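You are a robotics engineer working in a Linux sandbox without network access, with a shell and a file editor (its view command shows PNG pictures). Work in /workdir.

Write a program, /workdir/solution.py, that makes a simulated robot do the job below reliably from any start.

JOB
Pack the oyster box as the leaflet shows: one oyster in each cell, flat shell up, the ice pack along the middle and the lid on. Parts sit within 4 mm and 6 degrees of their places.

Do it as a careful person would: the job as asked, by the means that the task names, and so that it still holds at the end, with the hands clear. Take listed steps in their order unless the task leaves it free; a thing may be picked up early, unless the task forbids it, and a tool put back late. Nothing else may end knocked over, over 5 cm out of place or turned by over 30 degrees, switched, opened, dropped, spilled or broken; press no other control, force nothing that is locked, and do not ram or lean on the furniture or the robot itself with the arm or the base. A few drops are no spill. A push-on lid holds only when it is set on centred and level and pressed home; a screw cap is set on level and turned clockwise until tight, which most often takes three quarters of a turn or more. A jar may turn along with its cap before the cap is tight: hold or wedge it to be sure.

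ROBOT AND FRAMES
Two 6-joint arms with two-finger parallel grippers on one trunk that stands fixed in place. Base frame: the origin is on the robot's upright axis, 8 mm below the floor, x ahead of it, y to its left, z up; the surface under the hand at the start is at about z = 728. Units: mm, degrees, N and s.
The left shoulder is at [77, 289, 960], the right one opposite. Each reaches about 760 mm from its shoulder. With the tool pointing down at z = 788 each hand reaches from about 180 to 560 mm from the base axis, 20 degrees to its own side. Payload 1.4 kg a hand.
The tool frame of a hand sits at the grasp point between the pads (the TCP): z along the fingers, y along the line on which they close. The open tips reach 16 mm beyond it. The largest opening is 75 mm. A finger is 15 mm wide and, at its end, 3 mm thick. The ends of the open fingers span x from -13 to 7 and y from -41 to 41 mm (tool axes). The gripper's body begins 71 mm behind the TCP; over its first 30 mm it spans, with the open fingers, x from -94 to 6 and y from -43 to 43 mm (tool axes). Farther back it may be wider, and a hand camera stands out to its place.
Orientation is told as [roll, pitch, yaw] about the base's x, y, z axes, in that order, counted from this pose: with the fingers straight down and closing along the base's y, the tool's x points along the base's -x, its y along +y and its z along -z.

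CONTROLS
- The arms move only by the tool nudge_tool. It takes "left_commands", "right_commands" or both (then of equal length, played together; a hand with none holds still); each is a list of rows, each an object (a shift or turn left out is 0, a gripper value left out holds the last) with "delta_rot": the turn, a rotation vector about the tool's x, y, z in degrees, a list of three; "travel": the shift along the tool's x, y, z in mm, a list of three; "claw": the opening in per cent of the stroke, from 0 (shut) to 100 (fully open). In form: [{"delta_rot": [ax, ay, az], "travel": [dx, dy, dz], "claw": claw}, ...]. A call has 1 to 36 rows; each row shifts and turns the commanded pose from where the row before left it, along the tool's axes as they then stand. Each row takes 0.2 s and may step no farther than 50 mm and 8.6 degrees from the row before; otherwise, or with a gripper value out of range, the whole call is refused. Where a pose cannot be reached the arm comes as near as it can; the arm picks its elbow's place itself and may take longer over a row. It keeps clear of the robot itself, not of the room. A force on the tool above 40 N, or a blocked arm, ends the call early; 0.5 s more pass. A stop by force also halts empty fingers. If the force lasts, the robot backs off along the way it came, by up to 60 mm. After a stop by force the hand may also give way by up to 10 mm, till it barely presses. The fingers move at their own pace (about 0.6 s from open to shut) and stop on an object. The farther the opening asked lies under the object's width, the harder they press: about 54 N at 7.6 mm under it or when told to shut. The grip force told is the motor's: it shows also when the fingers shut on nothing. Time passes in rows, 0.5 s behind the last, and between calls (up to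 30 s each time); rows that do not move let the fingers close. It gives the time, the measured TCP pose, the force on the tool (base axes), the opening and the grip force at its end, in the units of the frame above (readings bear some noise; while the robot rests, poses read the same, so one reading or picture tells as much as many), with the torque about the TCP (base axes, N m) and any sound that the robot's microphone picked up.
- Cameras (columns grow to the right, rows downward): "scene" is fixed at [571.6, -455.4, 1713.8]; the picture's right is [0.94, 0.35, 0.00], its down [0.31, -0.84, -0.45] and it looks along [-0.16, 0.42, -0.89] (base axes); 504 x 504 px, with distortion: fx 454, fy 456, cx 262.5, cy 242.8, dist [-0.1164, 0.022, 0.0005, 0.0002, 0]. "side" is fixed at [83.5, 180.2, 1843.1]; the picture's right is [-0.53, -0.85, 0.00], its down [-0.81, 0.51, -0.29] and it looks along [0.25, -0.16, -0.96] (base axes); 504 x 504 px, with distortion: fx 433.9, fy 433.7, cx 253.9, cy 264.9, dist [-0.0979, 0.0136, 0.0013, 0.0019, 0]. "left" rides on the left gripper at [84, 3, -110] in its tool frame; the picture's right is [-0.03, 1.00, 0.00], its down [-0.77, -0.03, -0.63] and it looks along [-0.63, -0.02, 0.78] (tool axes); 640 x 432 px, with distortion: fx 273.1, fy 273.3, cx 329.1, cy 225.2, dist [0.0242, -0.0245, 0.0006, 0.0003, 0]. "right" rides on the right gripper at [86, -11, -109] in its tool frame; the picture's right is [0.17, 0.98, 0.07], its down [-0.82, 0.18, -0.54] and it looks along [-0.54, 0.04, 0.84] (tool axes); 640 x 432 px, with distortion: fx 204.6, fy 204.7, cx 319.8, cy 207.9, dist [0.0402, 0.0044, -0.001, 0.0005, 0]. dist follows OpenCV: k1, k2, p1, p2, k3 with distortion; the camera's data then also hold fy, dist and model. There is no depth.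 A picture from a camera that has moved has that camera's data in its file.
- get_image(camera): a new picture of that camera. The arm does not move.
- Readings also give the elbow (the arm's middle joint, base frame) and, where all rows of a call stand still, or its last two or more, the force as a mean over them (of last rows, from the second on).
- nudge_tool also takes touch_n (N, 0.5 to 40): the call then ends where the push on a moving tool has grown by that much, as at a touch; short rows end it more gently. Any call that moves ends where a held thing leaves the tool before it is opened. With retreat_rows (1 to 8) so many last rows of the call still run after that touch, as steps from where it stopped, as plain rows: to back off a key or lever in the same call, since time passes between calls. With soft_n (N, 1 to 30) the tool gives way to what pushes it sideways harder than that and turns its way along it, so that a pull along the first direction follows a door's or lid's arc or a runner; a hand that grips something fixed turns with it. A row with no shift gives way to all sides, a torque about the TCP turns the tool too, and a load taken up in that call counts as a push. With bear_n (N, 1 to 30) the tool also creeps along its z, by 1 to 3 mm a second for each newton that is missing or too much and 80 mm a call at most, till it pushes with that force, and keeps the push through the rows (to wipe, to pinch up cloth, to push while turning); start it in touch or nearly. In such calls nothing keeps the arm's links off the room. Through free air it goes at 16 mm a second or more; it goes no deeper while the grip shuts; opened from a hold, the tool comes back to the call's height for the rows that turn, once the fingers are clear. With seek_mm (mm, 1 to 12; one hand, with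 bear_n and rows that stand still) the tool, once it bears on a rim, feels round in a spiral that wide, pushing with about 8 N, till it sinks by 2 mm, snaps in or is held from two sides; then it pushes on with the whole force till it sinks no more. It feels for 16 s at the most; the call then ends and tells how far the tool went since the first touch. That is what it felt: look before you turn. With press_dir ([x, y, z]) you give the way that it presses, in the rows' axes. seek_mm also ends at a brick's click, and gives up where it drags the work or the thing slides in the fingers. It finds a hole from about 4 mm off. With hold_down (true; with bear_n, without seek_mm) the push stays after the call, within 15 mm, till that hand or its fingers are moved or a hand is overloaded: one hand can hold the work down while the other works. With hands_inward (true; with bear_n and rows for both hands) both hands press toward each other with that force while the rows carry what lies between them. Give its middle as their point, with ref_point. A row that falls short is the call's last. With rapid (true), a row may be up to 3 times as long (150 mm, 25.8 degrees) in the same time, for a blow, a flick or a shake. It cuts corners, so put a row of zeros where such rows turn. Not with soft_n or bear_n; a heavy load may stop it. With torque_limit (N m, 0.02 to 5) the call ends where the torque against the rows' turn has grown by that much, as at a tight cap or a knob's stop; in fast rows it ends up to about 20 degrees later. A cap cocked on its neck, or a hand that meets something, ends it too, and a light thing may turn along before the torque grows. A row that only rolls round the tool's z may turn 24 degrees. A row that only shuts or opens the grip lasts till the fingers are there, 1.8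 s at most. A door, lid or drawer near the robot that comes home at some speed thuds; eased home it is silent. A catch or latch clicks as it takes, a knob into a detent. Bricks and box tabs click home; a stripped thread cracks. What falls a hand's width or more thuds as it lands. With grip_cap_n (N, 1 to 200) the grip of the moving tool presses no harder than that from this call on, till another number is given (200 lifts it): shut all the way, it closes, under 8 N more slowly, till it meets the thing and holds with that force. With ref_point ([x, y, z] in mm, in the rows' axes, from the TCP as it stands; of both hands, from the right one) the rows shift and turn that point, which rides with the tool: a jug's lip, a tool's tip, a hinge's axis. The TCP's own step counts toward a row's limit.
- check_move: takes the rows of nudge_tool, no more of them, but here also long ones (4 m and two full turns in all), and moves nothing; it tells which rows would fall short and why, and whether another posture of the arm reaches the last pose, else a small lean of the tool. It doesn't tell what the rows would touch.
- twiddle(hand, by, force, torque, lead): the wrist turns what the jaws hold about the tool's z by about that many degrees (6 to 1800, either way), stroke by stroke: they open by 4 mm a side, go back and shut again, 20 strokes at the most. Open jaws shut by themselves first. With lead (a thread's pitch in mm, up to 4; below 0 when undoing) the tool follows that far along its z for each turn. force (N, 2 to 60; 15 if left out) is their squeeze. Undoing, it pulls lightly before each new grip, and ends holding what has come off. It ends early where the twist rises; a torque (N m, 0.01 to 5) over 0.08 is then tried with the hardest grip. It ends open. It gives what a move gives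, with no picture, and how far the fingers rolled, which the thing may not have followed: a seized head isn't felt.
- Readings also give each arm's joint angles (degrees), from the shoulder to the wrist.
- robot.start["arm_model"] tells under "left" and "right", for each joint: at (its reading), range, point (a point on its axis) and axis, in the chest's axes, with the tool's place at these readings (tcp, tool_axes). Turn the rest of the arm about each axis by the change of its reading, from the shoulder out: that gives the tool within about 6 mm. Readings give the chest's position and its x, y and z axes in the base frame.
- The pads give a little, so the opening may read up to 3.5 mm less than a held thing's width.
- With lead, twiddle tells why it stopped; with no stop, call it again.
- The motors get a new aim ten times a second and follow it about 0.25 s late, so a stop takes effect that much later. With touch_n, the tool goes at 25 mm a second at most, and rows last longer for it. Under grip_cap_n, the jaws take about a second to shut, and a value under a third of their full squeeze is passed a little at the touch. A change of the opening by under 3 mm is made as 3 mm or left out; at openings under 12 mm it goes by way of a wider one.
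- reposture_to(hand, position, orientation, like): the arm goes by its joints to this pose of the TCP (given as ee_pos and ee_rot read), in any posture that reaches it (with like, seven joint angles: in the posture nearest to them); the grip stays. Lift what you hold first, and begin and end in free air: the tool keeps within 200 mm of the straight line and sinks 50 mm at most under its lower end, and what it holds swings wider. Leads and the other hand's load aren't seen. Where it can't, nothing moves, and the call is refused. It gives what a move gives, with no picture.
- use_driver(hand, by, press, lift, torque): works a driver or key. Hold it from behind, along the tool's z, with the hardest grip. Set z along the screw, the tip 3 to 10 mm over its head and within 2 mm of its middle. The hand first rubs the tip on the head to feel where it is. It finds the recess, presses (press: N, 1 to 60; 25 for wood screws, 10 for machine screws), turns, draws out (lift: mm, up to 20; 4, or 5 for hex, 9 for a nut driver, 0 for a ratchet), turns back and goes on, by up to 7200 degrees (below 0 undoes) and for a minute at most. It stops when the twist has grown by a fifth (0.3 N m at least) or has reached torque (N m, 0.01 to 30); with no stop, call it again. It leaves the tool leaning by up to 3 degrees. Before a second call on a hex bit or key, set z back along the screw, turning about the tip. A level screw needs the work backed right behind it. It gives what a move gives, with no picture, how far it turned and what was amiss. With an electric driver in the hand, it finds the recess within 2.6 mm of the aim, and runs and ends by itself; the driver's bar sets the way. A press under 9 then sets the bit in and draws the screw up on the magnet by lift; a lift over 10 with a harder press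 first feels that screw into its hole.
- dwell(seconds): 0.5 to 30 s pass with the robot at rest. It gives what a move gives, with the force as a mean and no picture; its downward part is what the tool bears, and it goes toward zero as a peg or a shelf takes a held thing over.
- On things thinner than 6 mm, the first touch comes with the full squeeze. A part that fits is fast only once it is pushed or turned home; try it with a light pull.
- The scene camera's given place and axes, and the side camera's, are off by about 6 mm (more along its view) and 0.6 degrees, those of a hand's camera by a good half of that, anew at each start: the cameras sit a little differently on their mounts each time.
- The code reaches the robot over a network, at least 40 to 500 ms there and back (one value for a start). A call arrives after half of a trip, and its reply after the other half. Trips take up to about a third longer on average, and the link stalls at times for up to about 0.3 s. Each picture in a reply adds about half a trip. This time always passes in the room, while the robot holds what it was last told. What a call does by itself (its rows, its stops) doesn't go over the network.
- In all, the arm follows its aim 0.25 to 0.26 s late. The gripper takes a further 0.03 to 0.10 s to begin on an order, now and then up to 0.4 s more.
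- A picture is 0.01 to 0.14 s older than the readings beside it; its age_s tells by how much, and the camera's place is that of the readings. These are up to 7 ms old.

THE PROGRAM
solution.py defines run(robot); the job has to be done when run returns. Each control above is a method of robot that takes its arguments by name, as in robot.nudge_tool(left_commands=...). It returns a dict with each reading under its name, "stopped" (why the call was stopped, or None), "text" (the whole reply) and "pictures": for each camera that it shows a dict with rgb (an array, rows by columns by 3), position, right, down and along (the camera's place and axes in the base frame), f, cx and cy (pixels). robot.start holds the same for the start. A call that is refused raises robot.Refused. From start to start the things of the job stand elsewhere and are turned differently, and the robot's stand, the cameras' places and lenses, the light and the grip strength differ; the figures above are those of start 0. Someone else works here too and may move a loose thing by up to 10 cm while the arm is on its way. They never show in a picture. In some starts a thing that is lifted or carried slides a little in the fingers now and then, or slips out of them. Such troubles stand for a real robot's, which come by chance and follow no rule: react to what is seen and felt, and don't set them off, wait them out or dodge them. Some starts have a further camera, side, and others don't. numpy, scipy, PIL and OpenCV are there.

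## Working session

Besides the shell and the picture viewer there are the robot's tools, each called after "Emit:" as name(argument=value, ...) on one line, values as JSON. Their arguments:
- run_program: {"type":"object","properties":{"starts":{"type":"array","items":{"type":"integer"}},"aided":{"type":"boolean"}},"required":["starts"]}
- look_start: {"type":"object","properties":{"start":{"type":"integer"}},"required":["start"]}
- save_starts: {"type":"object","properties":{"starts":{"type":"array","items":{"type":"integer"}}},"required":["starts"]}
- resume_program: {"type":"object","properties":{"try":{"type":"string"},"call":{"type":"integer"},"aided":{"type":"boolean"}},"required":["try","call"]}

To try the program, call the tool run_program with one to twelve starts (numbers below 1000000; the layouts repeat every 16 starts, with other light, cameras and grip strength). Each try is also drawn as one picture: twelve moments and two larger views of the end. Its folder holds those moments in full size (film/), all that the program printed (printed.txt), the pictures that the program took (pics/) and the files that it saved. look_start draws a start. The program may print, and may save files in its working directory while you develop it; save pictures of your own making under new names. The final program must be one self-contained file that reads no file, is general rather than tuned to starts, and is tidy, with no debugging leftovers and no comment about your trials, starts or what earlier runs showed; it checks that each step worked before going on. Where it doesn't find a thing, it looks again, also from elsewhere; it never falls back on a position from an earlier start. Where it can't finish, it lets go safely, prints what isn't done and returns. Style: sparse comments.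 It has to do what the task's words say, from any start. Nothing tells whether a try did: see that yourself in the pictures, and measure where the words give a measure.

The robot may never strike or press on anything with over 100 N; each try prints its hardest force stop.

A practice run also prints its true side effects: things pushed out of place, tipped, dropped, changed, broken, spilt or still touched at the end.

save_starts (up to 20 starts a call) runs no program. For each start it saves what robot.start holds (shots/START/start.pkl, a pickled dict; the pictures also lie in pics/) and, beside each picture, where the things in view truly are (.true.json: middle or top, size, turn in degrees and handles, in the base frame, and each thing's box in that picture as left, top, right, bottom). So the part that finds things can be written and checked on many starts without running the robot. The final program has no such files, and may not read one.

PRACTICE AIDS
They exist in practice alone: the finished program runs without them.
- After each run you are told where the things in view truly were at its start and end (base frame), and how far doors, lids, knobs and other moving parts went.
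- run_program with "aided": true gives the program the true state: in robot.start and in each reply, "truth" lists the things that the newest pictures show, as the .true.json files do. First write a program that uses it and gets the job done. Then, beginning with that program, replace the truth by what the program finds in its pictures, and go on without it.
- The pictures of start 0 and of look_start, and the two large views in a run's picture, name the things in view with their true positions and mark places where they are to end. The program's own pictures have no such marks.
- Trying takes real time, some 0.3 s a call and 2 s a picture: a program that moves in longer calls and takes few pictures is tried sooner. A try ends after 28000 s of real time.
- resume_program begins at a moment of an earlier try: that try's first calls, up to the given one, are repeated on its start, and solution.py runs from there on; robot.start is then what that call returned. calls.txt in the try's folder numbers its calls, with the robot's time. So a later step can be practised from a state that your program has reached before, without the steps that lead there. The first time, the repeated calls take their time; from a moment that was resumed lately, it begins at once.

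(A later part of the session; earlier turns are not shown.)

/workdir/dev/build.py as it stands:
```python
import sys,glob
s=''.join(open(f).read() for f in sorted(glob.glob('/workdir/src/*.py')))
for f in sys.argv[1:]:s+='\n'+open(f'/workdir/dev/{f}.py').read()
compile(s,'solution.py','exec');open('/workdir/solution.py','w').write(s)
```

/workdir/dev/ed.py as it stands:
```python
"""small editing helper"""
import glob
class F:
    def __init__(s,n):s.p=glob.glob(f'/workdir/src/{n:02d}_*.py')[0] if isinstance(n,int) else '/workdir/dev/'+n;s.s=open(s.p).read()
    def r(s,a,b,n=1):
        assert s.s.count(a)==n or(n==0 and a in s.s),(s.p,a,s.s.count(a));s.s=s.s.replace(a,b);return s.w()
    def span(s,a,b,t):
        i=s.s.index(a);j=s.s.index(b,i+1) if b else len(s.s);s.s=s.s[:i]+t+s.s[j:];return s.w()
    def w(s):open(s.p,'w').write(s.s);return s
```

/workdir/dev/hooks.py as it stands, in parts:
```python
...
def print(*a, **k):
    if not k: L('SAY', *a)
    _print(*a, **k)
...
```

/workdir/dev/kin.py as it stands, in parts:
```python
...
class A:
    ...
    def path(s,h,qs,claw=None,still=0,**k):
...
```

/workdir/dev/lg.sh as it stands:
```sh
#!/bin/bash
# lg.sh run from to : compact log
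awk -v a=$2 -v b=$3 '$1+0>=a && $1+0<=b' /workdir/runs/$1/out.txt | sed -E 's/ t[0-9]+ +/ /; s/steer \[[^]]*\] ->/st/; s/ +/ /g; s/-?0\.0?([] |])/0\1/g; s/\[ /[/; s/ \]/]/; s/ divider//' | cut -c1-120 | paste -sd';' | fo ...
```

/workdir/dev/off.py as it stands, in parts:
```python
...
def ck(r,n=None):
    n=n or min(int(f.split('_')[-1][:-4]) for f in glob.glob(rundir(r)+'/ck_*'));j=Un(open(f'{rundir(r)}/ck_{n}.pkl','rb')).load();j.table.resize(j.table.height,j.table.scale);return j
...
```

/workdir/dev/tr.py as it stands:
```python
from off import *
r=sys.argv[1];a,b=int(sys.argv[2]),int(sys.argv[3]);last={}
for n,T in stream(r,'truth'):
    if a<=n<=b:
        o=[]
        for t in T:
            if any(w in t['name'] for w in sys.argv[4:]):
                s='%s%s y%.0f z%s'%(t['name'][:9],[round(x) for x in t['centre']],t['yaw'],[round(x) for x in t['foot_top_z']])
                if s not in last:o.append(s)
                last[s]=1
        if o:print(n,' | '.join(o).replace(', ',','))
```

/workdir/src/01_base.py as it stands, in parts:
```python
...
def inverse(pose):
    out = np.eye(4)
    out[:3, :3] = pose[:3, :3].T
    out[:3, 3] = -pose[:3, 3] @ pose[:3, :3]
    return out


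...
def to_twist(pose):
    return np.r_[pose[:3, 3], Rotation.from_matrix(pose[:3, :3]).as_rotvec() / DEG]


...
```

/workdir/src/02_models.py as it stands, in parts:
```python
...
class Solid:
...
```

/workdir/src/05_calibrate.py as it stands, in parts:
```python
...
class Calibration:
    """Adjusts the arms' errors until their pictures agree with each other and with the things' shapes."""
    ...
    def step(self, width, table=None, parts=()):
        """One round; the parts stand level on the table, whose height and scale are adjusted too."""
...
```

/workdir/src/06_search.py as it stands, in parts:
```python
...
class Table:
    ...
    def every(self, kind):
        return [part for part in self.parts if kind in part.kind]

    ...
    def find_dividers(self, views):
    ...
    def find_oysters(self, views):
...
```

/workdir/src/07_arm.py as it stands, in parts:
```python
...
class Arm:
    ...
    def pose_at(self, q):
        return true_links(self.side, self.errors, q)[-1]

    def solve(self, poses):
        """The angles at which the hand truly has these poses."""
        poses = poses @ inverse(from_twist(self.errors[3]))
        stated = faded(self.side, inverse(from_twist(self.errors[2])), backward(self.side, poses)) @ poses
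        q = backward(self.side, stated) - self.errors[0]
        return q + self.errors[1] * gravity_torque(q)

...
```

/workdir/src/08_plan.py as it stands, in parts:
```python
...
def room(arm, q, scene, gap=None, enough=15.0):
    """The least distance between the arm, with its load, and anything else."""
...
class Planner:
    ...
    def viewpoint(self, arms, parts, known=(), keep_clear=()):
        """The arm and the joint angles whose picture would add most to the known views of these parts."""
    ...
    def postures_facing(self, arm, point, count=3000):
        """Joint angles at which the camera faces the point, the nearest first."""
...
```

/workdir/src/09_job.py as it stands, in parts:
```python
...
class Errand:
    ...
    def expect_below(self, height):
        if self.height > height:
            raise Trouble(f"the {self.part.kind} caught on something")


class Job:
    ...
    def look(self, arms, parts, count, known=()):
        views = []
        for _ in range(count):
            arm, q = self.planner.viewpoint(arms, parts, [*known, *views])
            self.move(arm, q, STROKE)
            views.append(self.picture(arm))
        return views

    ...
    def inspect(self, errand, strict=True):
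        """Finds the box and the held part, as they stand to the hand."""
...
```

```bash
cd /workdir/dev; export OMP_NUM_THREADS=1 OPENBLAS_NUM_THREADS=1; for d in ../runs/0[12]*; do grep -l "left the tool" $d/out.txt 2>/dev/null; done | while read f; do echo $f; grep -B6 -A0 "SAY.*left the tool" $f | grep -v TEXT | cut -c1-110 | paste -sd';' | sed -E 's/ +/ /g'; n=$(grep "SAY.*left the tool" $f | cut -d' ' -f1|head -1); grep -E "^$((n-1)) " $(dirname $f)/texts.txt | cut -c1-50; done; sed -n 1,136p ../src/02_models.py
```

```text
../runs/016_start32/out.txt
296 t769 steer [1.2 2.0 22.5|0.2 -0.8 -0.4] -> [2.4 -4.6 4.8|-0.6 -0.6 -0.0];297 t771 steer [2.4 -4.6 4.8|-0.6 -0.6 -0.0] -> [1.4 -2.2 3.1|-0.2 -0.4 0.1];298 t773 gap 0.0 -> 50.8 F 54;299 t775 steer [0.2 0.2 -30.1|-0.2 -0.4 0.1] -> [0.4 0.3 -0.8|-0.2 -0.4 0.1];299 t775 PUT oyster;301 t780 SAY Trying again: the left arm was stopped: stopped in row 12 (left hand): the held thing left the t
300 nudge_tool {'left_commands': 36} real 3.9 time
../runs/017_start37/out.txt
210 t514 align#60 oyster 0.95 66 [-0.5 0.5 -0. -0. -0. -0.6];211 t517 steer [-0.7 1.5 23.0|-0.4 0.5 0.6] -> [-0.1 0.5 -0.7|0.3 0.1 0.0];212 t517 align#61 oyster 0.97 135 [-1.2 -0. -0. -0. -0. -1. ];213 t519 steer [-1.3 0.9 21.1|0.4 0.1 1.1] -> [0.3 -0.1 -0.2|-0.0 0.1 -0.1];214 t520 gap 0.0 -> 46.8 F 58;216 t523 SAY Trying again: the left arm was stopped: stopped in row 8 (left hand): the held thing left the too
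215 nudge_tool {'left_commands': 8} real 2.8 time_
../runs/017_start45/out.txt
483 t1250 steer [0.2 1.0 21.5|0.5 -0.2 -0.0] -> [-0.7 -2.5 0.7|-0.9 0.4 -0.1];484 t1252 steer [-0.7 -2.5 0.7|-0.9 0.4 -0.1] -> [0.7 0.3 0.2|-0.2 0.1 0.2];485 t1253 gap 0.0 -> 14.5 F 60;486 t1255 steer [0.9 0.2 -30.0|-0.2 0.1 0.2] -> [-0.0 -0.6 -0.2|-0.0 0.1 -0.2];486 t1255 PUT lid;488 t1260 SAY Trying again: the left arm was stopped: stopped in row 12 (left hand): the held thing left the t
487 nudge_tool {'left_commands': 36} real 4.2 time
../runs/018_start38/out.txt
370 t927 align#123 oyster 0.99 140 [-0.1 -0.2 0. -0. 0. 0.4];371 t929 steer [0.4 -0.4 22.1|-0.3 -0.1 -0.3] -> [0.3 -0.3 0.2|0.0 -0.1 -0.1];372 t931 gap 0.0 -> 46.4 F 55;373 t933 steer [0.1 0.4 -29.9|0.0 -0.1 -0.1] -> [-0.8 0.5 0.4|-0.2 -0.1 0.0];373 t933 PUT oyster;375 t939 SAY Trying again: the right arm was stopped: stopped in row 17 (right hand): the held thing left the 
374 nudge_tool {'right_commands': 36} real 4.2 tim
../runs/019_start38/out.txt
202 t531 align#52 oyster 1.92 100 [ 0.4 0.3 0.8 0. -0. 0.1];203 t534 steer [-3.8 0.3 17.8|-0.5 0.5 0.1] -> [-1.0 -0.3 -1.4|-0.2 0.3 0.0];204 t534 align#53 oyster 1.88 100 [-0.6 0.1 0.5 -0. 0. 0.2];205 t537 steer [-0.2 -1.3 20.5|-0.2 0.3 -0.2] -> [-1.1 -1.0 -0.2|0.4 0.1 0.1];206 t538 gap 0.0 -> 38.6 F 55;208 t541 SAY Trying again: the right arm was stopped: stopped in row 5 (right hand): the held thing left the t;--;228 t618 align#55 oyster 1.89 100 [-0.2 0.3 0.5 -0. 0. 0.3];229 t620 steer [1.9 1.2 1.8|0.2 -0.4 -0.2] -> [0.3 -0.1 1.3|-0.0 0.0 0.2];230 t622 steer [1.7 -0.8 23.3|-0.0 0.0 0.2] -> [-2.8 -0.5 -0.2|0.3 0.5 -0.1];231 t624 steer [-2.8 -0.5 -0.2|0.3 0.5 -0.1] -> [-1.3 0.0 -0.5|0.2 0.2 0.3];232 t625 gap 0.0 -> 38.6 F 55;234 t628 SAY Trying again: the right arm was stopped: stopped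 in row 4 (right hand): the held thing left the t;--;252 t704 align#56 oyster 1.91 100 [ 0.7 0.2 0.5 0. -0. 0.2];253 t707 steer [-2.3 -0.0 19.2|-0.1 -0.2 -0.4] -> [1.7 0.5 2.0|-0.4 -0.1 0.0];254 t707 align#57 oyster 1.87 100 [-0.7 0. 0.5 -0. 0. 0.3];255 t710 steer [2.7 -0.3 23.8|-0.5 -0.2 -0.2] -> [-0.6 -1.0 -0.8|-0.2 0.1 0.2];256 t711 gap 0.0 -> 38.6 F 54;258 t714 SAY Trying again: the right arm was stopped: stopped in row 5 (right hand): the held thing left the t;--;396 t1130 steer [-0.6 -1.4 62.8|0.0 -0.0 -0.8] -> [2.2 -1.8 -2.0|0.3 -0.5 -0.1];397 t1130 align#107 oyster 1.86 100 [ 2.1 -0.1 0.1 -0. -0. -0.5];398 t1132 steer [2.1 -0.5 -2.0|0.4 -0.5 0.3] -> [0.7 0.3 1.9|0.2 -0.3 0.2];399 t1135 steer [0.6 0.3 23.9|0.2 -0.3 0.2] -> [-0.0 0.9 -1.4|-0.2 -0.5 0.0];400 t1136 gap 0.0 -> 36.7 F 55;402 t1139 SAY Trying again: the left arm was stopped: stopped in row 8 (left hand): the held thing left the to;--;442 t1293 align#111 oyster 1.78 100 [ 0.9 -0.1 1. -0. 0. -0.4];443 t1296 steer [2.4 0.8 19.6|0.0 0.1 0.5] -> [0.4 1.5 6.4|-0.1 0.3 0.3];444 t1298 steer [0.4 1.5 6.4|-0.1 0.3 0.3] -> [0.6 2.2 5.0|-0.1 0.2 0.3];445 t1300 steer [0.6 2.2 5.0|-0.1 0.2 0.3] -> [1.1 3.4 2.0|0.5 0.0 0.5];446 t1301 gap 0.0 -> 37.4 F 54;448 t1304 SAY Trying again: the left arm was stopped: stopped in row 5 (left hand): the held thing left the to;--;464 t1372 align#112 oyster 1.85 100 [ 1.9 0.4 -2.1 -0. 0. 0.7];465 t1376 steer [-2.7 2.2 62.7|0.2 0.6 -0.9] -> [0.4 -0.2 -1.0|-0.3 0.4 0.1];466 t1376 align#113 oyster 1.86 100 [ 1. 0.2 0.4 -0. 0. 0. ];467 t1379 steer [0.6 0.9 20.5|-0.2 0.3 -0.0] -> [0.9 0.8 -0.1|-0.5 -0.2 0.0];468 t1380 gap 0.0 -> 31.6 F 51;470 t1382 SAY Trying again: the left arm was stopped: stopped in row 1 (left hand): the held thing left the to;--;489 t1457 GRIP left oyster [455. 203.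 719.] x18 p-5 r0 to [447. 193. 719.];491 t1472 align#114 oyster 1.86 100 [-1.2 0.2 -1.4 0. -0. -0.1];492 t1476 steer [-0.2 -0.3 64.4|-0.1 -0.2 -0.1] -> [-0.8 0.3 -1.3|0.0 0.1 0.0];493 t1476 align#115 oyster 1.80 100 [-1. -0.3 0.3 -0. 0. 0.1];494 t1479 steer [-0.6 -0.8 20.6|-0.0 0.0 -0.1] -> [0.0 -0.2 0.3|0.2 -0.1 0.1];496 t1482 SAY Trying again: the left arm was stopped: stopped in row 1 (left hand): the held thing left the to;--;670 t2149 align#129 box 0.88 602 [-0.2 1.1 -0.5 0.5 -0.1 0.1];670 t2149 align#130 oyster 1.74 100 [-0.3 0.2 -0.1 0.1 0.1 -0.9];670 t2149 align#131 oyster 1.74 100 [-0.2 0. -0.1 0. 0.1 0. ];671 t2152 steer [0.2 -2.1 1.5|-1.0 -0.1 -1.2] -> [-2.2 -0.9 1.6|-0.5 0.5 -0.1];672 t2154 steer [-2.2 -0.9 1.6|-0.5 0.5 -0.1] -> [0.4 0.2 -0.1|-0.1 -0.1 0.2];674 t2156 SAY Trying again: the left arm was stopped: stopped in row 5 (left hand): the held thing left the to;--;691 t2229 align#132 oyster 1.90 100 [-1. 1.1 -1.3 -0. 0. 0.6];692 t2233 steer [2.4 0.0 64.9|0.1 -0.4 -0.4] -> [0.7 -0.2 0.1|0.3 -0.3 -0.1];693 t2233 align#133 oyster 1.85 100 [-0. -0.4 -0.2 -0. 0. -0. ];694 t2236 steer [-1.0 -0.5 21.9|0.3 -0.1 -0.2] -> [-0.1 0.0 0.6|0.4 0.1 0.1];695 t2237 gap 0.0 -> 37.1 F 53;697 t2240 SAY Trying again: the left arm was stopped: stopped in row 5 (left hand): the held thing left the to
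207 nudge_tool {'right_commands': 8} real 3.0 time
../runs/020_start38/out.txt
300 t745 align#99 oyster 1.93 100 [-1.1 1. -0.2 0. 0. -0.2];301 t748 steer [-0.7 0.5 20.6|0.0 -0.1 -0.0] -> [-0.2 0.7 0.2|0.1 -0.1 -0.0];302 t748 align#100 oyster 1.92 100 [-0.1 0.1 0.2 -0. 0. -0.4];303 t751 steer [-0.3 0.8 22.1|-0.0 -0.1 0.3] -> [-0.8 -0.0 0.0|-0.3 -0.1 -0.0];304 t752 gap 0.0 -> 46.4 F 54;306 t756 SAY Trying again: the right arm was stopped: stopped in row 8 (right hand): the held thing left the t
305 nudge_tool {'right_commands': 8} real 2.2 time
../runs/020_start42/out.txt
274 t758 steer [-0.2 -3.2 62.9|-0.2 0.1 -0.2] -> [1.2 -1.4 0.0|0.5 0.5 0.2];275 t758 align#75 oyster 1.85 100 [-0.2 -0.4 -0.1 0. -0. -0.1];276 t761 steer [2.4 -2.2 22.1|0.6 0.4 0.2] -> [-1.0 -3.1 0.1|-0.3 0.6 -0.1];277 t763 steer [-1.0 -3.1 0.1|-0.3 0.6 -0.1] -> [-0.3 -0.3 -0.3|0.5 0.5 -0.1];278 t765 gap 0.0 -> 47.1 F 60;280 t769 SAY Trying again: the right arm was stopped: stopped in row 10 (right hand): the held thing left the 
279 nudge_tool {'right_commands': 14} real 3.4 tim
../runs/020_start44/out.txt
306 t876 steer [-2.7 -2.9 -3.2|0.2 1.1 -0.3] -> [2.9 1.9 1.2|0.4 -0.9 0.0];307 t878 steer [2.9 1.9 1.2|0.4 -0.9 0.0] -> [-0.5 0.5 1.0|-0.1 -0.1 0.1];308 t879 gap 0.0 -> 48.1 F 54;309 t882 steer [-0.3 0.6 -30.0|-0.1 -0.1 0.1] -> [-0.2 -0.3 0.2|-0.4 -0.2 -0.0];309 t882 PUT oyster;311 t886 SAY Trying again: the right arm was stopped: stopped in row 10 (right hand): the held thing left the 
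310 nudge_tool {'right_commands': 16} real 2.9 tim


# ---------------------------------------------------------------- shapes of the robot and of the things

def mirrored(pieces, *axes):
    for axis in axes:
        pieces = pieces + [piece * np.where(np.arange(3) == axis, -1, 1) for piece in pieces]
    return pieces


def rod(a, b, radius):
    along = unit(np.subtract(b, a))
    first = unit(np.cross(along, np.eye(3)[np.abs(along).argmin()]))
    angles = (np.arange(8)[:, None] + 0.5) * np.pi / 4
    ring = 1.05 * radius * (np.cos(angles) * first + np.sin(angles) * np.cross(along, first))
    return np.vstack([ring + a, ring + b])


def finger_pieces(gap, spare=0.0):
    sections = [[(5, 0, 14.8), (5, 2.8, 14.8), (-6.7, 0, 13.4), (-6.7, 2.8, 13.4)]]
    for z, back, inner, outer in ((-11, -24.6, 0, 6.7), (-47, -57.3, 2.2, 21.7), (-61, -67.3, 2.2, 25.8)):
        sections.append([(x, y, z) for x in (5.5, back - spare) for y in (inner, outer)])
    return mirrored([np.array(a + b) + (0, gap / 2, 0) for a, b in zip(sections, sections[1:])], 1)


@lru_cache(None)
def hand_shape(gap):
    return Shape(finger_pieces(gap, 6) + [
        prism([(6, -61), (6, -74), (-95, -74), (-95, -57), (-60, -46)], max(43, gap / 2 + 26)),
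        cuboid((-94, 6), 43, (-101, -74)), rod((-44, 0, -101), (-44, 0, -195), 31)], 6)


def camera_shape(lens):
    return Shape([rod((-44, 0, -122), lens + (10, 0, -12), 9), cuboid(17, 16, 17) + lens + (8, 0, -11)], 8)


UPPER_ARM_SHAPE = Shape([rod((0, 0, 0), (0, 0, 264), 34), rod((0, -45, 264), (0, 45, 264), 36)], 12)
FOREARM_SHAPE = Shape([rod((0, 0, 0), (70, 0, 60), 38), rod((50, 0, 60), (275, 0, 60), 34)], 12)
WRIST_SHAPE = Shape([rod((0, -36, 0), (0, 36, 0), 31), rod((0, 0, 0), (65, 0, -50), 30),
                     rod((30, 0, -74), (92, 0, -74), 31)], 12)
TRUNK_SHAPE = Shape([cuboid((-130, 160), 440, (790, 868)), rod((-50, 0, 868), (-50, 0, 1800), 40)]
                    + mirrored([rod((60, 300, 868), (60, 300, 990), 50)], 1), 25)
TOP_SHAPE = Shape([cuboid((0, 1400), 1200, (-100, 0))], 2000)

FLOOR, RIM, DIVIDER_TOP, LID_PLUG, LID_TOP = 6.0, 69.0, 46.0, 8.3, 11.8
BLOCK_PLATE, BLOCK_PITCH, ICE_LEVEL, PAN_RIM = 8.0, 35.6, 10.3, 19.0
CELLS = [(x, y) for x in (-83, 0, 83) for y in (-52, 52)]


def box_pieces():
    wall = [(0, 0), (0, RIM), (-3.5, RIM), (-6, RIM - 2.5), (-6, 0)]
    rib = [(2.5, FLOOR), (8.5, FLOOR), (8.5, 41), (5.2, 41), (2.5, 37)]
    return ([cuboid(129, 108, (0, FLOOR))]
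            + mirrored([prism(wall, 108) + (129, 0, 0)], 0)
            + mirrored([prism(wall, 129)[:, [1, 0, 2]] + (0, 108, 0)], 1)
            + mirrored([prism(rib, 3.5)[:, [1, 0, 2]] + (119.5, 0, 0)], 0, 1)
            + mirrored([piece + (41, 98.5, 0) for piece in mirrored([prism(rib, 3.5)], 0)], 0, 1))


def oyster_pieces():
    angles = np.arange(16) * np.pi / 8
    x, y = 41.3 * np.cos(angles), 24.8 * np.sin(angles) * (1 - 0.3 * np.cos(angles))
    rings = (0, 0.4), (8, 0.8), (19.7, 1), (24.5 + 0.04 * x, 0.7)
    return [np.vstack([np.c_[x * size, y * size, z + 0 * x] for z, size in rings])]


PIECES = {
    "fingers": finger_pieces(STROKE),
    "box": box_pieces(),
    "long divider": [cuboid(122, 2, (0, 20)), cuboid(38.5, 2, (0, 40))] + mirrored([cuboid((43.5, 122), 2, (0, 40))], 0),
    "short divider": [cuboid(101, 2, (20, 40))] + mirrored([cuboid((2.5, 101), 2, (0, 40))], 0),
    "block": [cuboid(99.6, 46.8, (0, BLOCK_PLATE))]
             + mirrored([cuboid((67, 83), y, (BLOCK_PLATE, 20.3)) for y in ((3, 32.6), (38.6, 46.8))], 0, 1),
    "dividers": [cuboid(105, 42, (0, 36))],
    "oyster": oyster_pieces(),
    "ice pack": [np.vstack([cuboid(82.5, 24.5, (2.5, 15.5)), cuboid(80, 27, (2.5, 15.5)), cuboid(80, 24.5, (0, 18))])],
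    "lid": [cuboid(122, 101, (0, LID_PLUG)), cuboid(129, 108, (LID_PLUG, LID_TOP)), cuboid(59.5, 7.7, (LID_TOP, 28.7))],
    "leaflet": [prism([(-110, 0), (110, 0), (68, 248)], 210)[:, [1, 0, 2]]],
}


def pan_pieces(x, y):
    return mirrored([cuboid((x - 8, x), y, (0, PAN_RIM))], 0) + mirrored([cuboid(x, (y - 8, y), (0, PAN_RIM))], 1)


@lru_cache(None)
def thing_shape(kind, scale):
    return Shape([piece * scale for piece in PIECES[kind]], {"leaflet": 10, "fingers": 2}.get(kind, 4))


class Solid:
    def __init__(self, shape, pose):
        self.shape, self.pose = shape, pose

    @property
    def middle(self):
        return apply(self.pose, self.shape.middle)

    @property
    def corners(self):
        return apply(self.pose, self.shape.corners)

    def clearance(self, other, enough=30.0):
        """Roughly the distance between two solids; negative where they overlap."""
        least = enough
        if np.linalg.norm(self.middle - other.middle) < self.shape.radius + other.shape.radius + enough:
            for a, b in ((self, other), (other, self)):
                points = apply(inverse(b.pose) @ a.pose, a.shape.surface)
                points = points[np.all((points > b.shape.low - enough) & (points < b.shape.high + enough), 1)]
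                if len(points):
                    least = min(least, b.shape.distance(points).min())
        return least


class Part(Solid):
    """A thing on the table. Its origin is the middle of its underside, and x runs along its length."""

    def __init__(self, kind, scale, pose=None):
        super().__init__(None, pose)
        self.kind, self.grip, self.pattern, self.shadow_top = kind, kind, None, -np.inf
        self.resize(scale)

    def resize(self, scale):
        self.scale = scale
        if self.kind in PIECES:
            self.shape = thing_shape(self.kind, 1.0 if self.kind == "leaflet" else round(scale, 3))

    def move(self, pose, riders=()):
        change = pose @ inverse(self.pose)
        for each in (self, *riders):
            each.pose = from_twist(to_twist(change @ each.pose))

    def at(self, pose):
        twin = copy(self)
        twin.pose = pose
        return twin
```

```bash
cd /workdir/dev; export OMP_NUM_THREADS=1 OPENBLAS_NUM_THREADS=1; python3 - <<'E'
from ed import F
F(2).r("np.c_[x * size, y * size, z + 0 * x]","np.c_[x * size + 0.7, y * size - 0.4, z + 0 * x]")
F(8).r('''    def viewpoint(self, arms, parts, known=(), keep_clear=()):''','''    def viewpoint(self, arms, parts, known=(), keep_clear=(), stretched=False):''').r('''            candidates = (q for q in self.postures_facing(arm, parts[0].middle) if room(arm, q, scene, enough=30) > 28)
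            for q in itertools.islice(candidates, 50):
''','''            postures = self.postures_facing(arm, parts[0].middle)
            if stretched:
                postures = postures[np.argsort(postures[:, 2] + (postures[:, 0] / 12) ** 2)]
            free = (q for q in postures if room(arm, q, scene, enough=30) > 28)
            for q in itertools.islice(free, 6 if stretched else 50):
''')
F(9).r('''        views += self.look(self.arms[:1], table.find_dividers(views), 3, views)
        table.find_oysters(views)
        oysters = table.every("oyster")
        for part in oysters + 2 * table.every("ice pack"):
            views += self.look(self.arms[1:], [part], 1, views)
        calibration = Calibration(self.arms, views)
        for width in (3, 2, 1.5, 1, 0.7, 0.6, 0.6):
            calibration.step(width, table, table.parts[:3])
''','''        dividers = table.find_dividers(views)
        table.find_oysters(views)
        oysters = table.every("oyster")
        views += self.look(self.arms[:1], dividers, 3, views)
        views += self.look(self.arms[:1], table.parts[:2], 1, views, stretched=True)
        views += self.look(self.arms[1:], oysters, 1, views, stretched=True)
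        for part in oysters + 2 * table.every("ice pack"):
            views += self.look(self.arms[1:], [part], 1, views)
        calibration = Calibration(self.arms, views)
        for width in (12, 8, 5, 4, 3, 2, 1.5, 1, 0.7, 0.6, 0.6):
            calibration.step(width, table, table.parts[:3] * (width < 4))
''').r('''    def look(self, arms, parts, count, known=()):''','''    def look(self, arms, parts, count, known=(), stretched=False):''').r("parts, [*known, *views])","parts, [*known, *views], stretched=stretched)")
F(9).r("        elif strict:\n","        elif strict and fit.length > 25:\n")
F(9).r('''            errand.expect_below(7)
            self.inspect(errand)
''','''            errand.expect_below(7)
            self.inspect(errand, strict=False)
''')
E
cat > /tmp/a.py <<'E'
import sys;sys.path.insert(0,'/workdir/dev')
from res import *
ims=[]
for s in (38,42,43,44,46,47):
    j=ck(f'020_start{s}');t=j.table
    for a,parts in zip(j.arms,(t.parts[:2],t.every('oyster'))):
        a_,q=j.planner.viewpoint([a],parts,stretched=True);p=a.pose_at(q)
        print(s,a.side,q.round(),p[:3,3].round(),np.linalg.norm((p@a.mount)[:3,3]-parts[0].middle).round(),to_twist(inverse(p)@a.pose_at(a.solve(p))))
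E
python3 /tmp/a.py
```

```text
38 left [ 26.  54.  56.  81.  26. -31.] [386. 559. 891.] 297.0 [ 0.03 -0.02 -0.    0.01  0.01  0.  ]
38 right [26. 63. 44. 81. -2. 60.] [ 490. -142.  831.] 267.0 [ 0.02  0.04 -0.   -0.01  0.   -0.  ]
42 left [ 17.  66.  31.  81.  -9. -75.] [546. 467. 851.] 248.0 [ 0.01 -0.05 -0.    0.01  0.   -0.  ]
42 right [23. 58. 47. 79. -6. 72.] [ 503. -183.  858.] 267.0 [ 0.01  0.03  0.   -0.01  0.   -0.  ]
43 left [  4.  66.  39.  66.  12. -67.] [576. 415. 831.] 219.0 [ 0.01 -0.01 -0.02  0.02  0.01  0.  ]
43 right [ 23.  59.  53.  83.  -8. -28.] [ 426. -147.  832.] 235.0 [ 0.02 -0.01 -0.    0.    0.   -0.  ]
44 left [ 26.  54.  77.  73.  35. -62.] [328. 568. 839.] 254.0 [ 0.01 -0.02 -0.    0.    0.    0.  ]
44 right [29. 56. 45. 78.  8. 48.] [460. -97. 879.] 296.0 [ 0.04  0.04 -0.01 -0.01  0.01  0.  ]
46 left [ 11.  60.  46.  75.  10. -30.] [498. 436. 844.] 226.0 [ 0.05 -0.03 -0.01  0.01  0.01  0.  ]
46 right [24. 62. 43. 81. -5. 68.] [ 505. -167.  843.] 267.0 [ 0.01  0.04  0.   -0.01  0.   -0.  ]
47 left [ 20.  46.  75.  77.  37. -68.] [371. 553. 899.] 356.0 [ 0.01 -0.02 -0.01  0.   -0.    0.  ]
47 right [25. 59. 49. 74. 10. 22.] [467. -99. 845.] 243.0 [ 0.04  0.02 -0.01 -0.    0.01  0.  ]
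```

```bash
cd /workdir/dev; export OMP_NUM_THREADS=1 OPENBLAS_NUM_THREADS=1; python3 - <<'E'
from ed import F
F(8).span("            postures = self.postures_facing(arm","                view = copy(arm.lens)",'''            postures = self.random.uniform(*STRETCHED, (400, 6)) if stretched else self.postures_facing(arm, parts[0].middle)
            for q in itertools.islice((q for q in postures if room(arm, q, scene, enough=30) > 28), 50):
''').r('''TRUNK = Solid(''','''STRETCHED = (-25, 48, 30, 55, -30, -105), (25, 62, 33, 80, 30, 105)
TRUNK = Solid(''')
E
python3 /tmp/a.py; cd ..; python3 dev/build.py hooks x_1
```

```text
38 left [ -3.  60.  31.  63.  27. -62.] [627. 382. 949.] 373.0 [-0.08  0.14 -0.07 -0.   -0.   -0.  ]
38 right [ 1. 59. 32. 78. 10. 69.] [ 584. -303.  913.] 421.0 [ 0.02  0.06 -0.01 -0.01  0.    0.  ]
42 left [ 17.  48.  33.  76.  -4. -58.] [ 553.  477. 1002.] 365.0 [ 0.03 -0.05 -0.01  0.01  0.01 -0.  ]
42 right [ 1. 59. 32. 78. 10. 69.] [ 573. -307.  906.] 354.0 [ 0.02  0.03 -0.   -0.01  0.    0.  ]
43 left [  4.  61.  30.  70.  12. -38.] [582. 402. 905.] 263.0 [ 0.03 -0.   -0.03  0.01  0.01  0.  ]
43 right [ 1. 59. 32. 78. 10. 69.] [ 585. -303.  912.] 327.0 [ 0.01  0.04 -0.   -0.01  0.    0.  ]
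44 left [-13.  54.  30.  78. -10.  81.] [558. 106. 978.] 653.0 [-0.01  0.05  0.02 -0.02  0.   -0.  ]
44 right [18. 61. 31. 67. 16. 68.] [ 584. -131.  891.] 373.0 [ 0.02 -0.02 -0.02 -0.01  0.01  0.  ]
46 left [  4.  61.  30.  70.  12. -38.] [592. 404. 912.] 274.0 [ 0.05 -0.04 -0.02  0.01  0.01  0.  ]
46 right [ 1. 59. 32. 78. 10. 69.] [ 577. -303.  910.] 385.0 [ 0.02  0.04 -0.01 -0.01  0.    0.  ]
47 left [ 15.  54.  33.  73.  -5. -93.] [594. 473. 969.] 475.0 [-0.   -0.06 -0.02  0.01 -0.   -0.  ]
47 right [ 1. 59. 32. 78. 10. 69.] [ 584. -306.  913.] 465.0 [ 0.02  0.06 -0.01 -0.01  0.    0.  ]
```

Emit:
run_program(starts=[44,48,49,51,52], aided=true)

```text
start 44: the program ran to its end; ended at 1398 s after 499 calls; force stops 0; side effects: none; picture: runs/021_start44/film.png
truly, at the start (base frame, mm): oyster box middle [350.0, 246.0, 762.0], turned -88.0 degrees; long divider middle [460.0, 588.0, 756.0], turned -107.0 degrees; short divider middle [501.0, 582.0, 756.0], turned 67.0 degrees; short divider middle [533.0, 569.0, 756.0], turned 67.0 degrees; cupped oyster middle [432.0, -9.0, 752.0], turned 88.0 degrees; cupped oyster middle [470.0, -76.0, 752.0], turned 141.0 degrees; cupped oyster middle [471.0, -174.0, 752.0], turned -100.0 degrees; cupped oyster middle [341.0, -42.0, 752.0], turned -119.0 degrees; cupped oyster middle [348.0, -135.0, 752.0], turned 66.0 degrees; cupped oyster middle [356.0, -211.0, 752.0], turned -156.0 degrees; ice pack middle [621.0, -183.0, 738.0], turned 88.0 degrees; box lid middle [235.0, 552.0, 743.0], turned -87.0 degrees; divider block middle [501.0, 582.0, 739.0], turned -113.0 degrees; ice pan middle [402.0, -105.0, 738.0], turned -83.0 degrees; yellow gift tin middle [491.0, -710.0, 740.0],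 turned 67.0 degrees
truly, at the end (base frame, mm): oyster box middle [298.0, 260.0, 762.0], turned -81.0 degrees; long divider middle [298.0, 259.0, 753.0], turned 99.0 degrees; short divider middle [485.0, 588.0, 751.0], turned 67.0 degrees; short divider middle [536.0, 576.0, 762.0], turned 69.0 degrees; cupped oyster middle [432.0, -9.0, 752.0], turned 88.0 degrees; cupped oyster middle [470.0, -76.0, 752.0], turned 141.0 degrees; cupped oyster middle [471.0, -174.0, 752.0], turned -100.0 degrees; cupped oyster middle [341.0, -42.0, 752.0], turned -119.0 degrees; cupped oyster middle [348.0, -135.0, 752.0], turned 66.0 degrees; cupped oyster middle [356.0, -211.0, 752.0], turned -156.0 degrees; ice pack middle [621.0, -183.0, 738.0], turned 88.0 degrees; box lid middle [235.0, 552.0, 743.0], turned -87.0 degrees; divider block middle [499.0, 580.0, 739.0], turned -113.0 degrees; yellow gift tin middle [491.0, -710.0, 740.0], turned 67.0 degrees; ice pan middle [402.0, -105.0, 738.0], turned -83.0 degrees
Trying again: one end of the short divider caught on something.
Trying again: the left arm was stopped: it fell short.
Trying again: the left arm was stopped: it fell short.
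Trying again: the left arm was stopped: it fell short.
Trying again: the left arm was stopped: it fell short.
Trying again: the left arm was stopped: it fell short.
Trying again: the left arm was stopped: it fell short.
Trying again: the left arm was stopped: it fell short.
Trying again: the left arm was stopped: it fell short.
Trying again: the left arm was stopped: it fell short.
Trying again: the left arm was stopped: it fell short.
Trying again: the left arm was stopped: it fell short.
Trying again: the left arm was stopped: it fell short.

start 48: the program ran to its end; ended at 1113 s after 447 calls; force stops 0; side effects: none; picture: runs/021_start48/film.png
truly, at the start (base frame, mm): oyster box middle [394.0, 88.0, 763.0], turned 166.0 degrees; long divider middle [554.0, 348.0, 757.0], turned -101.0 degrees; short divider middle [590.0, 341.0, 757.0], turned 79.0 degrees; short divider middle [625.0, 334.0, 757.0], turned 79.0 degrees; cupped oyster middle [371.0, -134.0, 752.0], turned 101.0 degrees; cupped oyster middle [352.0, -214.0, 752.0], turned 51.0 degrees; cupped oyster middle [311.0, -285.0, 752.0], turned 19.0 degrees; cupped oyster middle [283.0, -98.0, 752.0], turned 19.0 degrees; cupped oyster middle [249.0, -181.0, 752.0], turned 19.0 degrees; cupped oyster middle [227.0, -263.0, 752.0], turned -131.0 degrees; ice pack middle [560.0, -279.0, 737.0], turned 97.0 degrees; box lid middle [406.0, 375.0, 743.0], turned -104.0 degrees; ice pan middle [302.0, -196.0, 738.0], turned -110.0 degrees; divider block middle [590.0, 341.0, 739.0], turned -101.0 degrees; leaflet middle [721.0, 23.0, 853.0], turned -97.0 degrees
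truly, at the end (base frame, mm): oyster box middle [389.0, 91.0, 763.0], turned 166.0 degrees; long divider middle [390.0, 91.0, 754.0], turned 166.0 degrees; short divider middle [430.0, 81.0, 754.0], turned 76.0 degrees; short divider middle [349.0, 102.0, 754.0], turned 76.0 degrees; cupped oyster middle [459.0, 20.0, 747.0], turned 166.0 degrees; cupped oyster middle [296.0, 60.0, 747.0], turned 166.0 degrees; cupped oyster middle [378.0, 38.0, 747.0], turned 166.0 degrees; cupped oyster middle [401.0, 142.0, 747.0], turned 166.0 degrees; cupped oyster middle [484.0, 120.0, 747.0], turned 166.0 degrees; cupped oyster middle [321.0, 164.0, 747.0], turned 166.0 degrees; ice pack middle [388.0, 92.0, 783.0], turned 166.0 degrees; box lid middle [389.0, 92.0, 805.0], turned 166.0 degrees; ice pan middle [302.0, -196.0, 738.0], turned -110.0 degrees; divider block middle [592.0, 340.0, 739.0], turned -102.0 degrees; yellow gift tin middle [187.0, -786.0, 739.0], turned -13.0 degrees
Trying again: the short divider caught on something.

start 49: the program ran to its end; ended at 1497 s after 575 calls; force stops 0; side effects: none; picture: runs/021_start49/film.png
truly, at the start (base frame, mm): oyster box middle [472.0, 80.0, 755.0], turned -178.0 degrees; long divider middle [629.0, 352.0, 748.0], turned -104.0 degrees; short divider middle [666.0, 343.0, 748.0], turned 76.0 degrees; short divider middle [702.0, 333.0, 748.0], turned 76.0 degrees; cupped oyster middle [429.0, -122.0, 743.0], turned -162.0 degrees; cupped oyster middle [411.0, -224.0, 743.0], turned -82.0 degrees; cupped oyster middle [389.0, -297.0, 743.0], turned -66.0 degrees; cupped oyster middle [330.0, -128.0, 743.0], turned -102.0 degrees; cupped oyster middle [307.0, -205.0, 743.0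], turned 81.0 degrees; cupped oyster middle [277.0, -294.0, 743.0], turned -83.0 degrees; ice pack middle [571.0, -294.0, 728.0], turned -74.0 degrees; box lid middle [467.0, 395.0, 734.0], turned -103.0 degrees; ice pan middle [364.0, -206.0, 728.0], turned -102.0 degrees; divider block middle [666.0, 343.0, 729.0], turned -104.0 degrees
truly, at the end (base frame, mm): oyster box middle [452.0, 105.0, 755.0], turned 168.0 degrees; long divider middle [452.0, 105.0, 745.0], turned 168.0 degrees; short divider middle [410.0, 114.0, 745.0], turned -102.0 degrees; short divider middle [494.0, 96.0, 745.0], turned -102.0 degrees; cupped oyster middle [465.0, 157.0, 738.0], turned -13.0 degrees; cupped oyster middle [438.0, 51.0, 738.0], turned -14.0 degrees; cupped oyster middle [547.0, 139.0, 738.0], turned -13.0 degrees; cupped oyster middle [378.0, 178.0, 738.0], turned -14.0 degrees; cupped oyster middle [355.0, 69.0, 738.0], turned -14.0 degrees; ice pack middle [452.0, 102.0, 775.0], turned -12.0 degrees; box lid middle [451.0, 105.0, 798.0], turned 168.0 degrees; ice pan middle [364.0, -206.0, 728.0], turned -102.0 degrees; yellow gift tin middle [301.0, -831.0, 729.0], turned -71.0 degrees
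Trying again: the right arm was stopped: stopped in row 8 (right hand): the held thing left the tool; the commanded pose is now the measured one.
Trying again: the left arm was stopped: stopped in row 8 (left hand): the held thing left the tool; the commanded pose is now the measured one.

start 51: the program ran to its end; ended at 1241 s after 513 calls; force stops 0; side effects: none; picture: runs/021_start51/film.png
truly, at the start (base frame, mm): oyster box middle [343.0, 253.0, 746.0], turned -168.0 degrees; long divider middle [375.0, 563.0, 739.0], turned -84.0 degrees; short divider middle [410.0, 566.0, 739.0], turned 96.0 degrees; short divider middle [445.0, 570.0, 739.0], turned 96.0 degrees; cupped oyster middle [399.0, 33.0, 735.0], turned -57.0 degrees; cupped oyster middle [403.0, -29.0, 735.0], turned -80.0 degrees; cupped oyster middle [414.0, -124.0, 735.0], turned -100.0 degrees; cupped oyster middle [291.0, 24.0, 735.0], turned 146.0 degrees; cupped oyster middle [318.0, -83.0, 735.0], turned -72.0 degrees; cupped oyster middle [327.0, -149.0, 735.0], turned 134.0 degrees; ice pack middle [590.0, -35.0, 721.0], turned 111.0 degrees; box lid middle [215.0, 547.0, 727.0], turned -83.0 degrees; leaflet middle [643.0, 342.0, 836.0], turned -79.0 degrees; divider block middle [410.0, 566.0, 722.0], turned -84.0 degrees; yellow gift tin middle [483.0, -639.0, 723.0], turned 37.0 degrees; ice pan middle [360.0, -56.0, 721.0], turned -76.0 degrees
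truly, at the end (base frame, mm): oyster box middle [338.0, 258.0, 746.0], turned -167.0 degrees; long divider middle [338.0, 258.0, 736.0], turned -167.0 degrees; short divider middle [299.0, 249.0, 736.0], turned -77.0 degrees; short divider middle [378.0, 267.0, 736.0], turned -77.0 degrees; cupped oyster middle [270.0, 191.0, 730.0], turned -167.0 degrees; cupped oyster middle [407.0, 326.0, 730.0], turned -167.0 degrees; cupped oyster middle [428.0, 227.0, 730.0], turned -167.0 degrees; cupped oyster middle [247.0, 291.0, 730.0], turned -166.0 degrees; cupped oyster middle [348.0, 209.0, 730.0], turned -167.0 degrees; cupped oyster middle [328.0, 306.0, 730.0], turned -167.0 degrees; ice pack middle [337.0, 257.0, 765.0], turned -168.0 degrees; box lid middle [339.0, 258.0, 786.0], turned -167.0 degrees; divider block middle [410.0, 566.0, 722.0], turned -84.0 degrees; yellow gift tin middle [483.0, -639.0, 723.0], turned 37.0 degrees; leaflet middle [643.0, 342.0, 836.0], turned -79.0 degrees
Trying again: there is no free way for the left arm.

start 52: the program ran to its end; ended at 1533 s after 618 calls; force stops 0; side effects: none; picture: runs/021_start52/film.png
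truly, at the start (base frame, mm): oyster box middle [476.0, 128.0, 750.0], turned -7.0 degrees; long divider middle [574.0, 465.0, 744.0], turned -89.0 degrees; short divider middle [610.0, 465.0, 744.0], turned 91.0 degrees; short divider middle [646.0, 465.0, 744.0], turned 91.0 degrees; cupped oyster middle [525.0, -121.0, 738.0], turned 18.0 degrees; cupped oyster middle [495.0, -184.0, 738.0], turned 62.0 degrees; cupped oyster middle [500.0, -266.0, 738.0], turned -12.0 degrees; cupped oyster middle [412.0, -92.0, 738.0], turned 41.0 degrees; cupped oyster middle [394.0, -162.0, 738.0], turned -163.0 degrees; cupped oyster middle [377.0, -255.0, 738.0], turned -89.0 degrees; ice pack middle [728.0, -130.0, 725.0], turned 160.0 degrees; box lid middle [425.0, 452.0, 731.0], turned 91.0 degrees; yellow gift tin middle [453.0, -725.0, 727.0], turned 18.0 degrees; ice pan middle [447.0, -173.0, 724.0], turned -102.0 degrees
truly, at the end (base frame, mm): oyster box middle [480.0, 124.0, 750.0], turned -6.0 degrees; long divider middle [479.0, 124.0, 741.0], turned -6.0 degrees; short divider middle [439.0, 128.0, 741.0], turned 84.0 degrees; short divider middle [520.0, 120.0, 741.0], turned 84.0 degrees; cupped oyster middle [472.0, 74.0, 734.0], turned -6.0 degrees; cupped oyster middle [559.0, 65.0, 734.0], turned -5.0 degrees; cupped oyster middle [402.0, 185.0, 734.0], turned -6.0 degrees; cupped oyster middle [565.0, 167.0, 734.0], turned -5.0 degrees; cupped oyster middle [483.0, 175.0, 734.0], turned -6.0 degrees; cupped oyster middle [392.0, 82.0, 734.0], turned -7.0 degrees; ice pack middle [480.0, 124.0, 769.0], turned 174.0 degrees; box lid middle [479.0, 124.0, 791.0], turned -6.0 degrees; yellow gift tin middle [453.0, -725.0, 727.0], turned 18.0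 degrees; divider block middle [607.0, 466.0, 726.0], turned -89.0 degrees; ice pan middle [447.0, -173.0, 724.0], turned -102.0 degrees
Trying again: the right arm was stopped: stopped in row 8 (right hand): the held thing left the tool; the commanded pose is now the measured one.
Trying again: the right hand came down on something.
```

```bash
cd /workdir/dev; export OMP_NUM_THREADS=1 OPENBLAS_NUM_THREADS=1; n=$(grep -m1 SAY ../runs/021_start44/out.txt | cut -d' ' -f1); ./lg.sh 021_start44 $((n-24)) $((n+12)); python3 tr.py 021_start44 $((n-50)) $((n+20)) "oyster box"; grep -m1 -i "short" ../runs/021_start44/texts.txt | cut -c1-700; python3 bt.py 021_start4[89] 021_start5
```

```text
124 align#16 short 0.96 299 [0.7 -0.1 2. 0 0 0];125 st [0.8 1.1 4.0|0.2 -0.3 0.2];126 st [-0.8 -0.8 -0.4|-0.3 0.3 0];127 st [-1.5 -0.4 -2.5|-0.2 0.2 -0.1];128 st [1.2 0.7 -2.0|0.1 -0.5 0];129 st [-1.7 -1.3 -2.4|-0.4 0.3 0];130 st [-0.5 -0.7 -2.2|0 0.1 -0.1];131 gap 0 -> 2.9 F 54;132 st [-0.1 -0.3 1.8|0.1 -0.2 0];132 PUT short;138 align#17 box 0.96 988 [0.9 0.5 -0.8 0 0.1 0.3];138 align#18 short 0.95 208 [-0.5 -0.1 -3. 0.2 -0.3 -0.2];138 align#19 short 0.95 208 [0 0 -0.1 0 -0.1 0];139 st [-1.2 0.9 -1.4|0.2 0.6 0.1];140 st [-2.0 -0.3 -0.3|-0.1 0 -0.1];141 st [1.8 0.4 0.4|-0.4 -0.2 0];142 st [1.1 0.3 0|0.1 -0.5 0];142 height 45.1;144 align#20 box 0.93 1035 [0.8 2.9 -0.8 -0.1 -0.2 0.8];144 align#21 short 0.96 204 [-0.6 -0.2 -1.9 -0.3 0 0.2];144 align#22 short 0.96 203 [0 -0.1 -0.1 -0.1 -0.1 0];145 st [0 -0.6 -1.0|0.3 -0.4 -0.3];146 wiggled [-0.4 1.5 5.6|0 0.4 -0.6];148 align#23 box 0.92 1026 [-2.2 1.4 -2.2 0.2 0.3 -0.2];148 align#24 short 0.94 187 [2.2 0.2 0.1 0 -3.6 -0.4];148 align#25 short 0.94 187 [0.1 0 0 0 -0.1 0];148 SAY Trying again: one end of the short caught on something.;148 ck;148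 RECOVER short;149 st [-0.2 -0.5 -1.4|0 0.1 -0.1];153 SEARCH box [345. 254. 729.] 0.84 1007;157 SEARCH box [344. 254. 729.] 0.84 1820;157 LOCATED box [344. 254. 729.];157 ck;157 PUT short
103 oyster bo[350,249,762] y-88 z[729,795]
107 oyster bo[351,249,762] y-88 z[729,795]
143 oyster bo[347,249,762] y-87 z[729,795]
151 oyster bo[344,253,762] y-88 z[729,795]
178 nudge_tool {'left_commands': 8} real 2.4 time_s: 514.6 | left_ee_pos: [310.7, 292.5, 767.0] | left_ee_rot: [-1.1, -17.8, 1.4] | left_contact_force: [-0.4, -1.9, 6.0] | left_ft_torque: [0.02, -0.09, 0.07] | left_finger_gap: 2.9 | left_gripper_force: 53.5 | left_joint angles: [1.1, 12.5, 0.0, 147.0, 2.7, 89.7, 2.4] | left_elbow: [137.1, 299.0, 1218.0] | left hand out of reach, approached as far as the arm can: row 4 (row 4: the arm would meet the robot's body; short by 7.0 mm and 1.0 degrees) | right_ee_pos: [336.0, 170.8, 904.5] | right_ee_rot: [24.9, -30.5, 22.4] | right_contact_force: [2.1, 2.7, -0.1] | right_ft_torque: [-0.06, 0.02, -0.04] | right_finger_gap: 75.0 | right_gripper_force
021_start48 k1.011/1.011 1,-1,0/-0.0,-1.1,0 L82 | -2,-0,-0/-1.4,-1.3,0 L82 | -0,-0,-0/0.6,-1.2,0 L82 | -1,1,0/-0.2,0.7,0 L82 | -2,-1,-0/-1.5,-2.1,0 L82 | 1,-0,0/1.8,-0.2,0 L82
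021_start49 k1.053/1.051 3,0,0/3.6,-0.2,-1 L82 | -0,-0,-1/-1.4,-0.4,-2 L82 | 1,-1,0/1.6,-1.3,-1 L82 | 1,2,1/1.1,1.9,-1 L82 | 1,-1,-1/1.1,-2.5,-2 L82 | 1,1,-0/0.7,-0.2,-2 L82
021_start51 k0.979/0.977 1,-0,0/0.8,0.3,0 L82 | 1,1,0/0.3,0.4,0 L82 | 1,-1,1/-0.1,-1.5,0 L82 | -1,-0,-0/-1.8,-1.1,0 L82 | 1,2,0/0.8,1.3,0 L82 | 1,1,1/1.8,0.2,1 L82
021_start52 k0.996/0.996 0,-1,-0/0.6,-1.4,0 L82 | -0,-1,-0/-0.7,-1.3,0 L82 | 0,-2,0/0.1,-2.6,1 L82 | -0,2,0/-1.4,2.1,1 L82 | -1,0,-0/-0.9,0.5,-1 L82 | 0,-2,-1/-1.2,-2.7,0 L82
```

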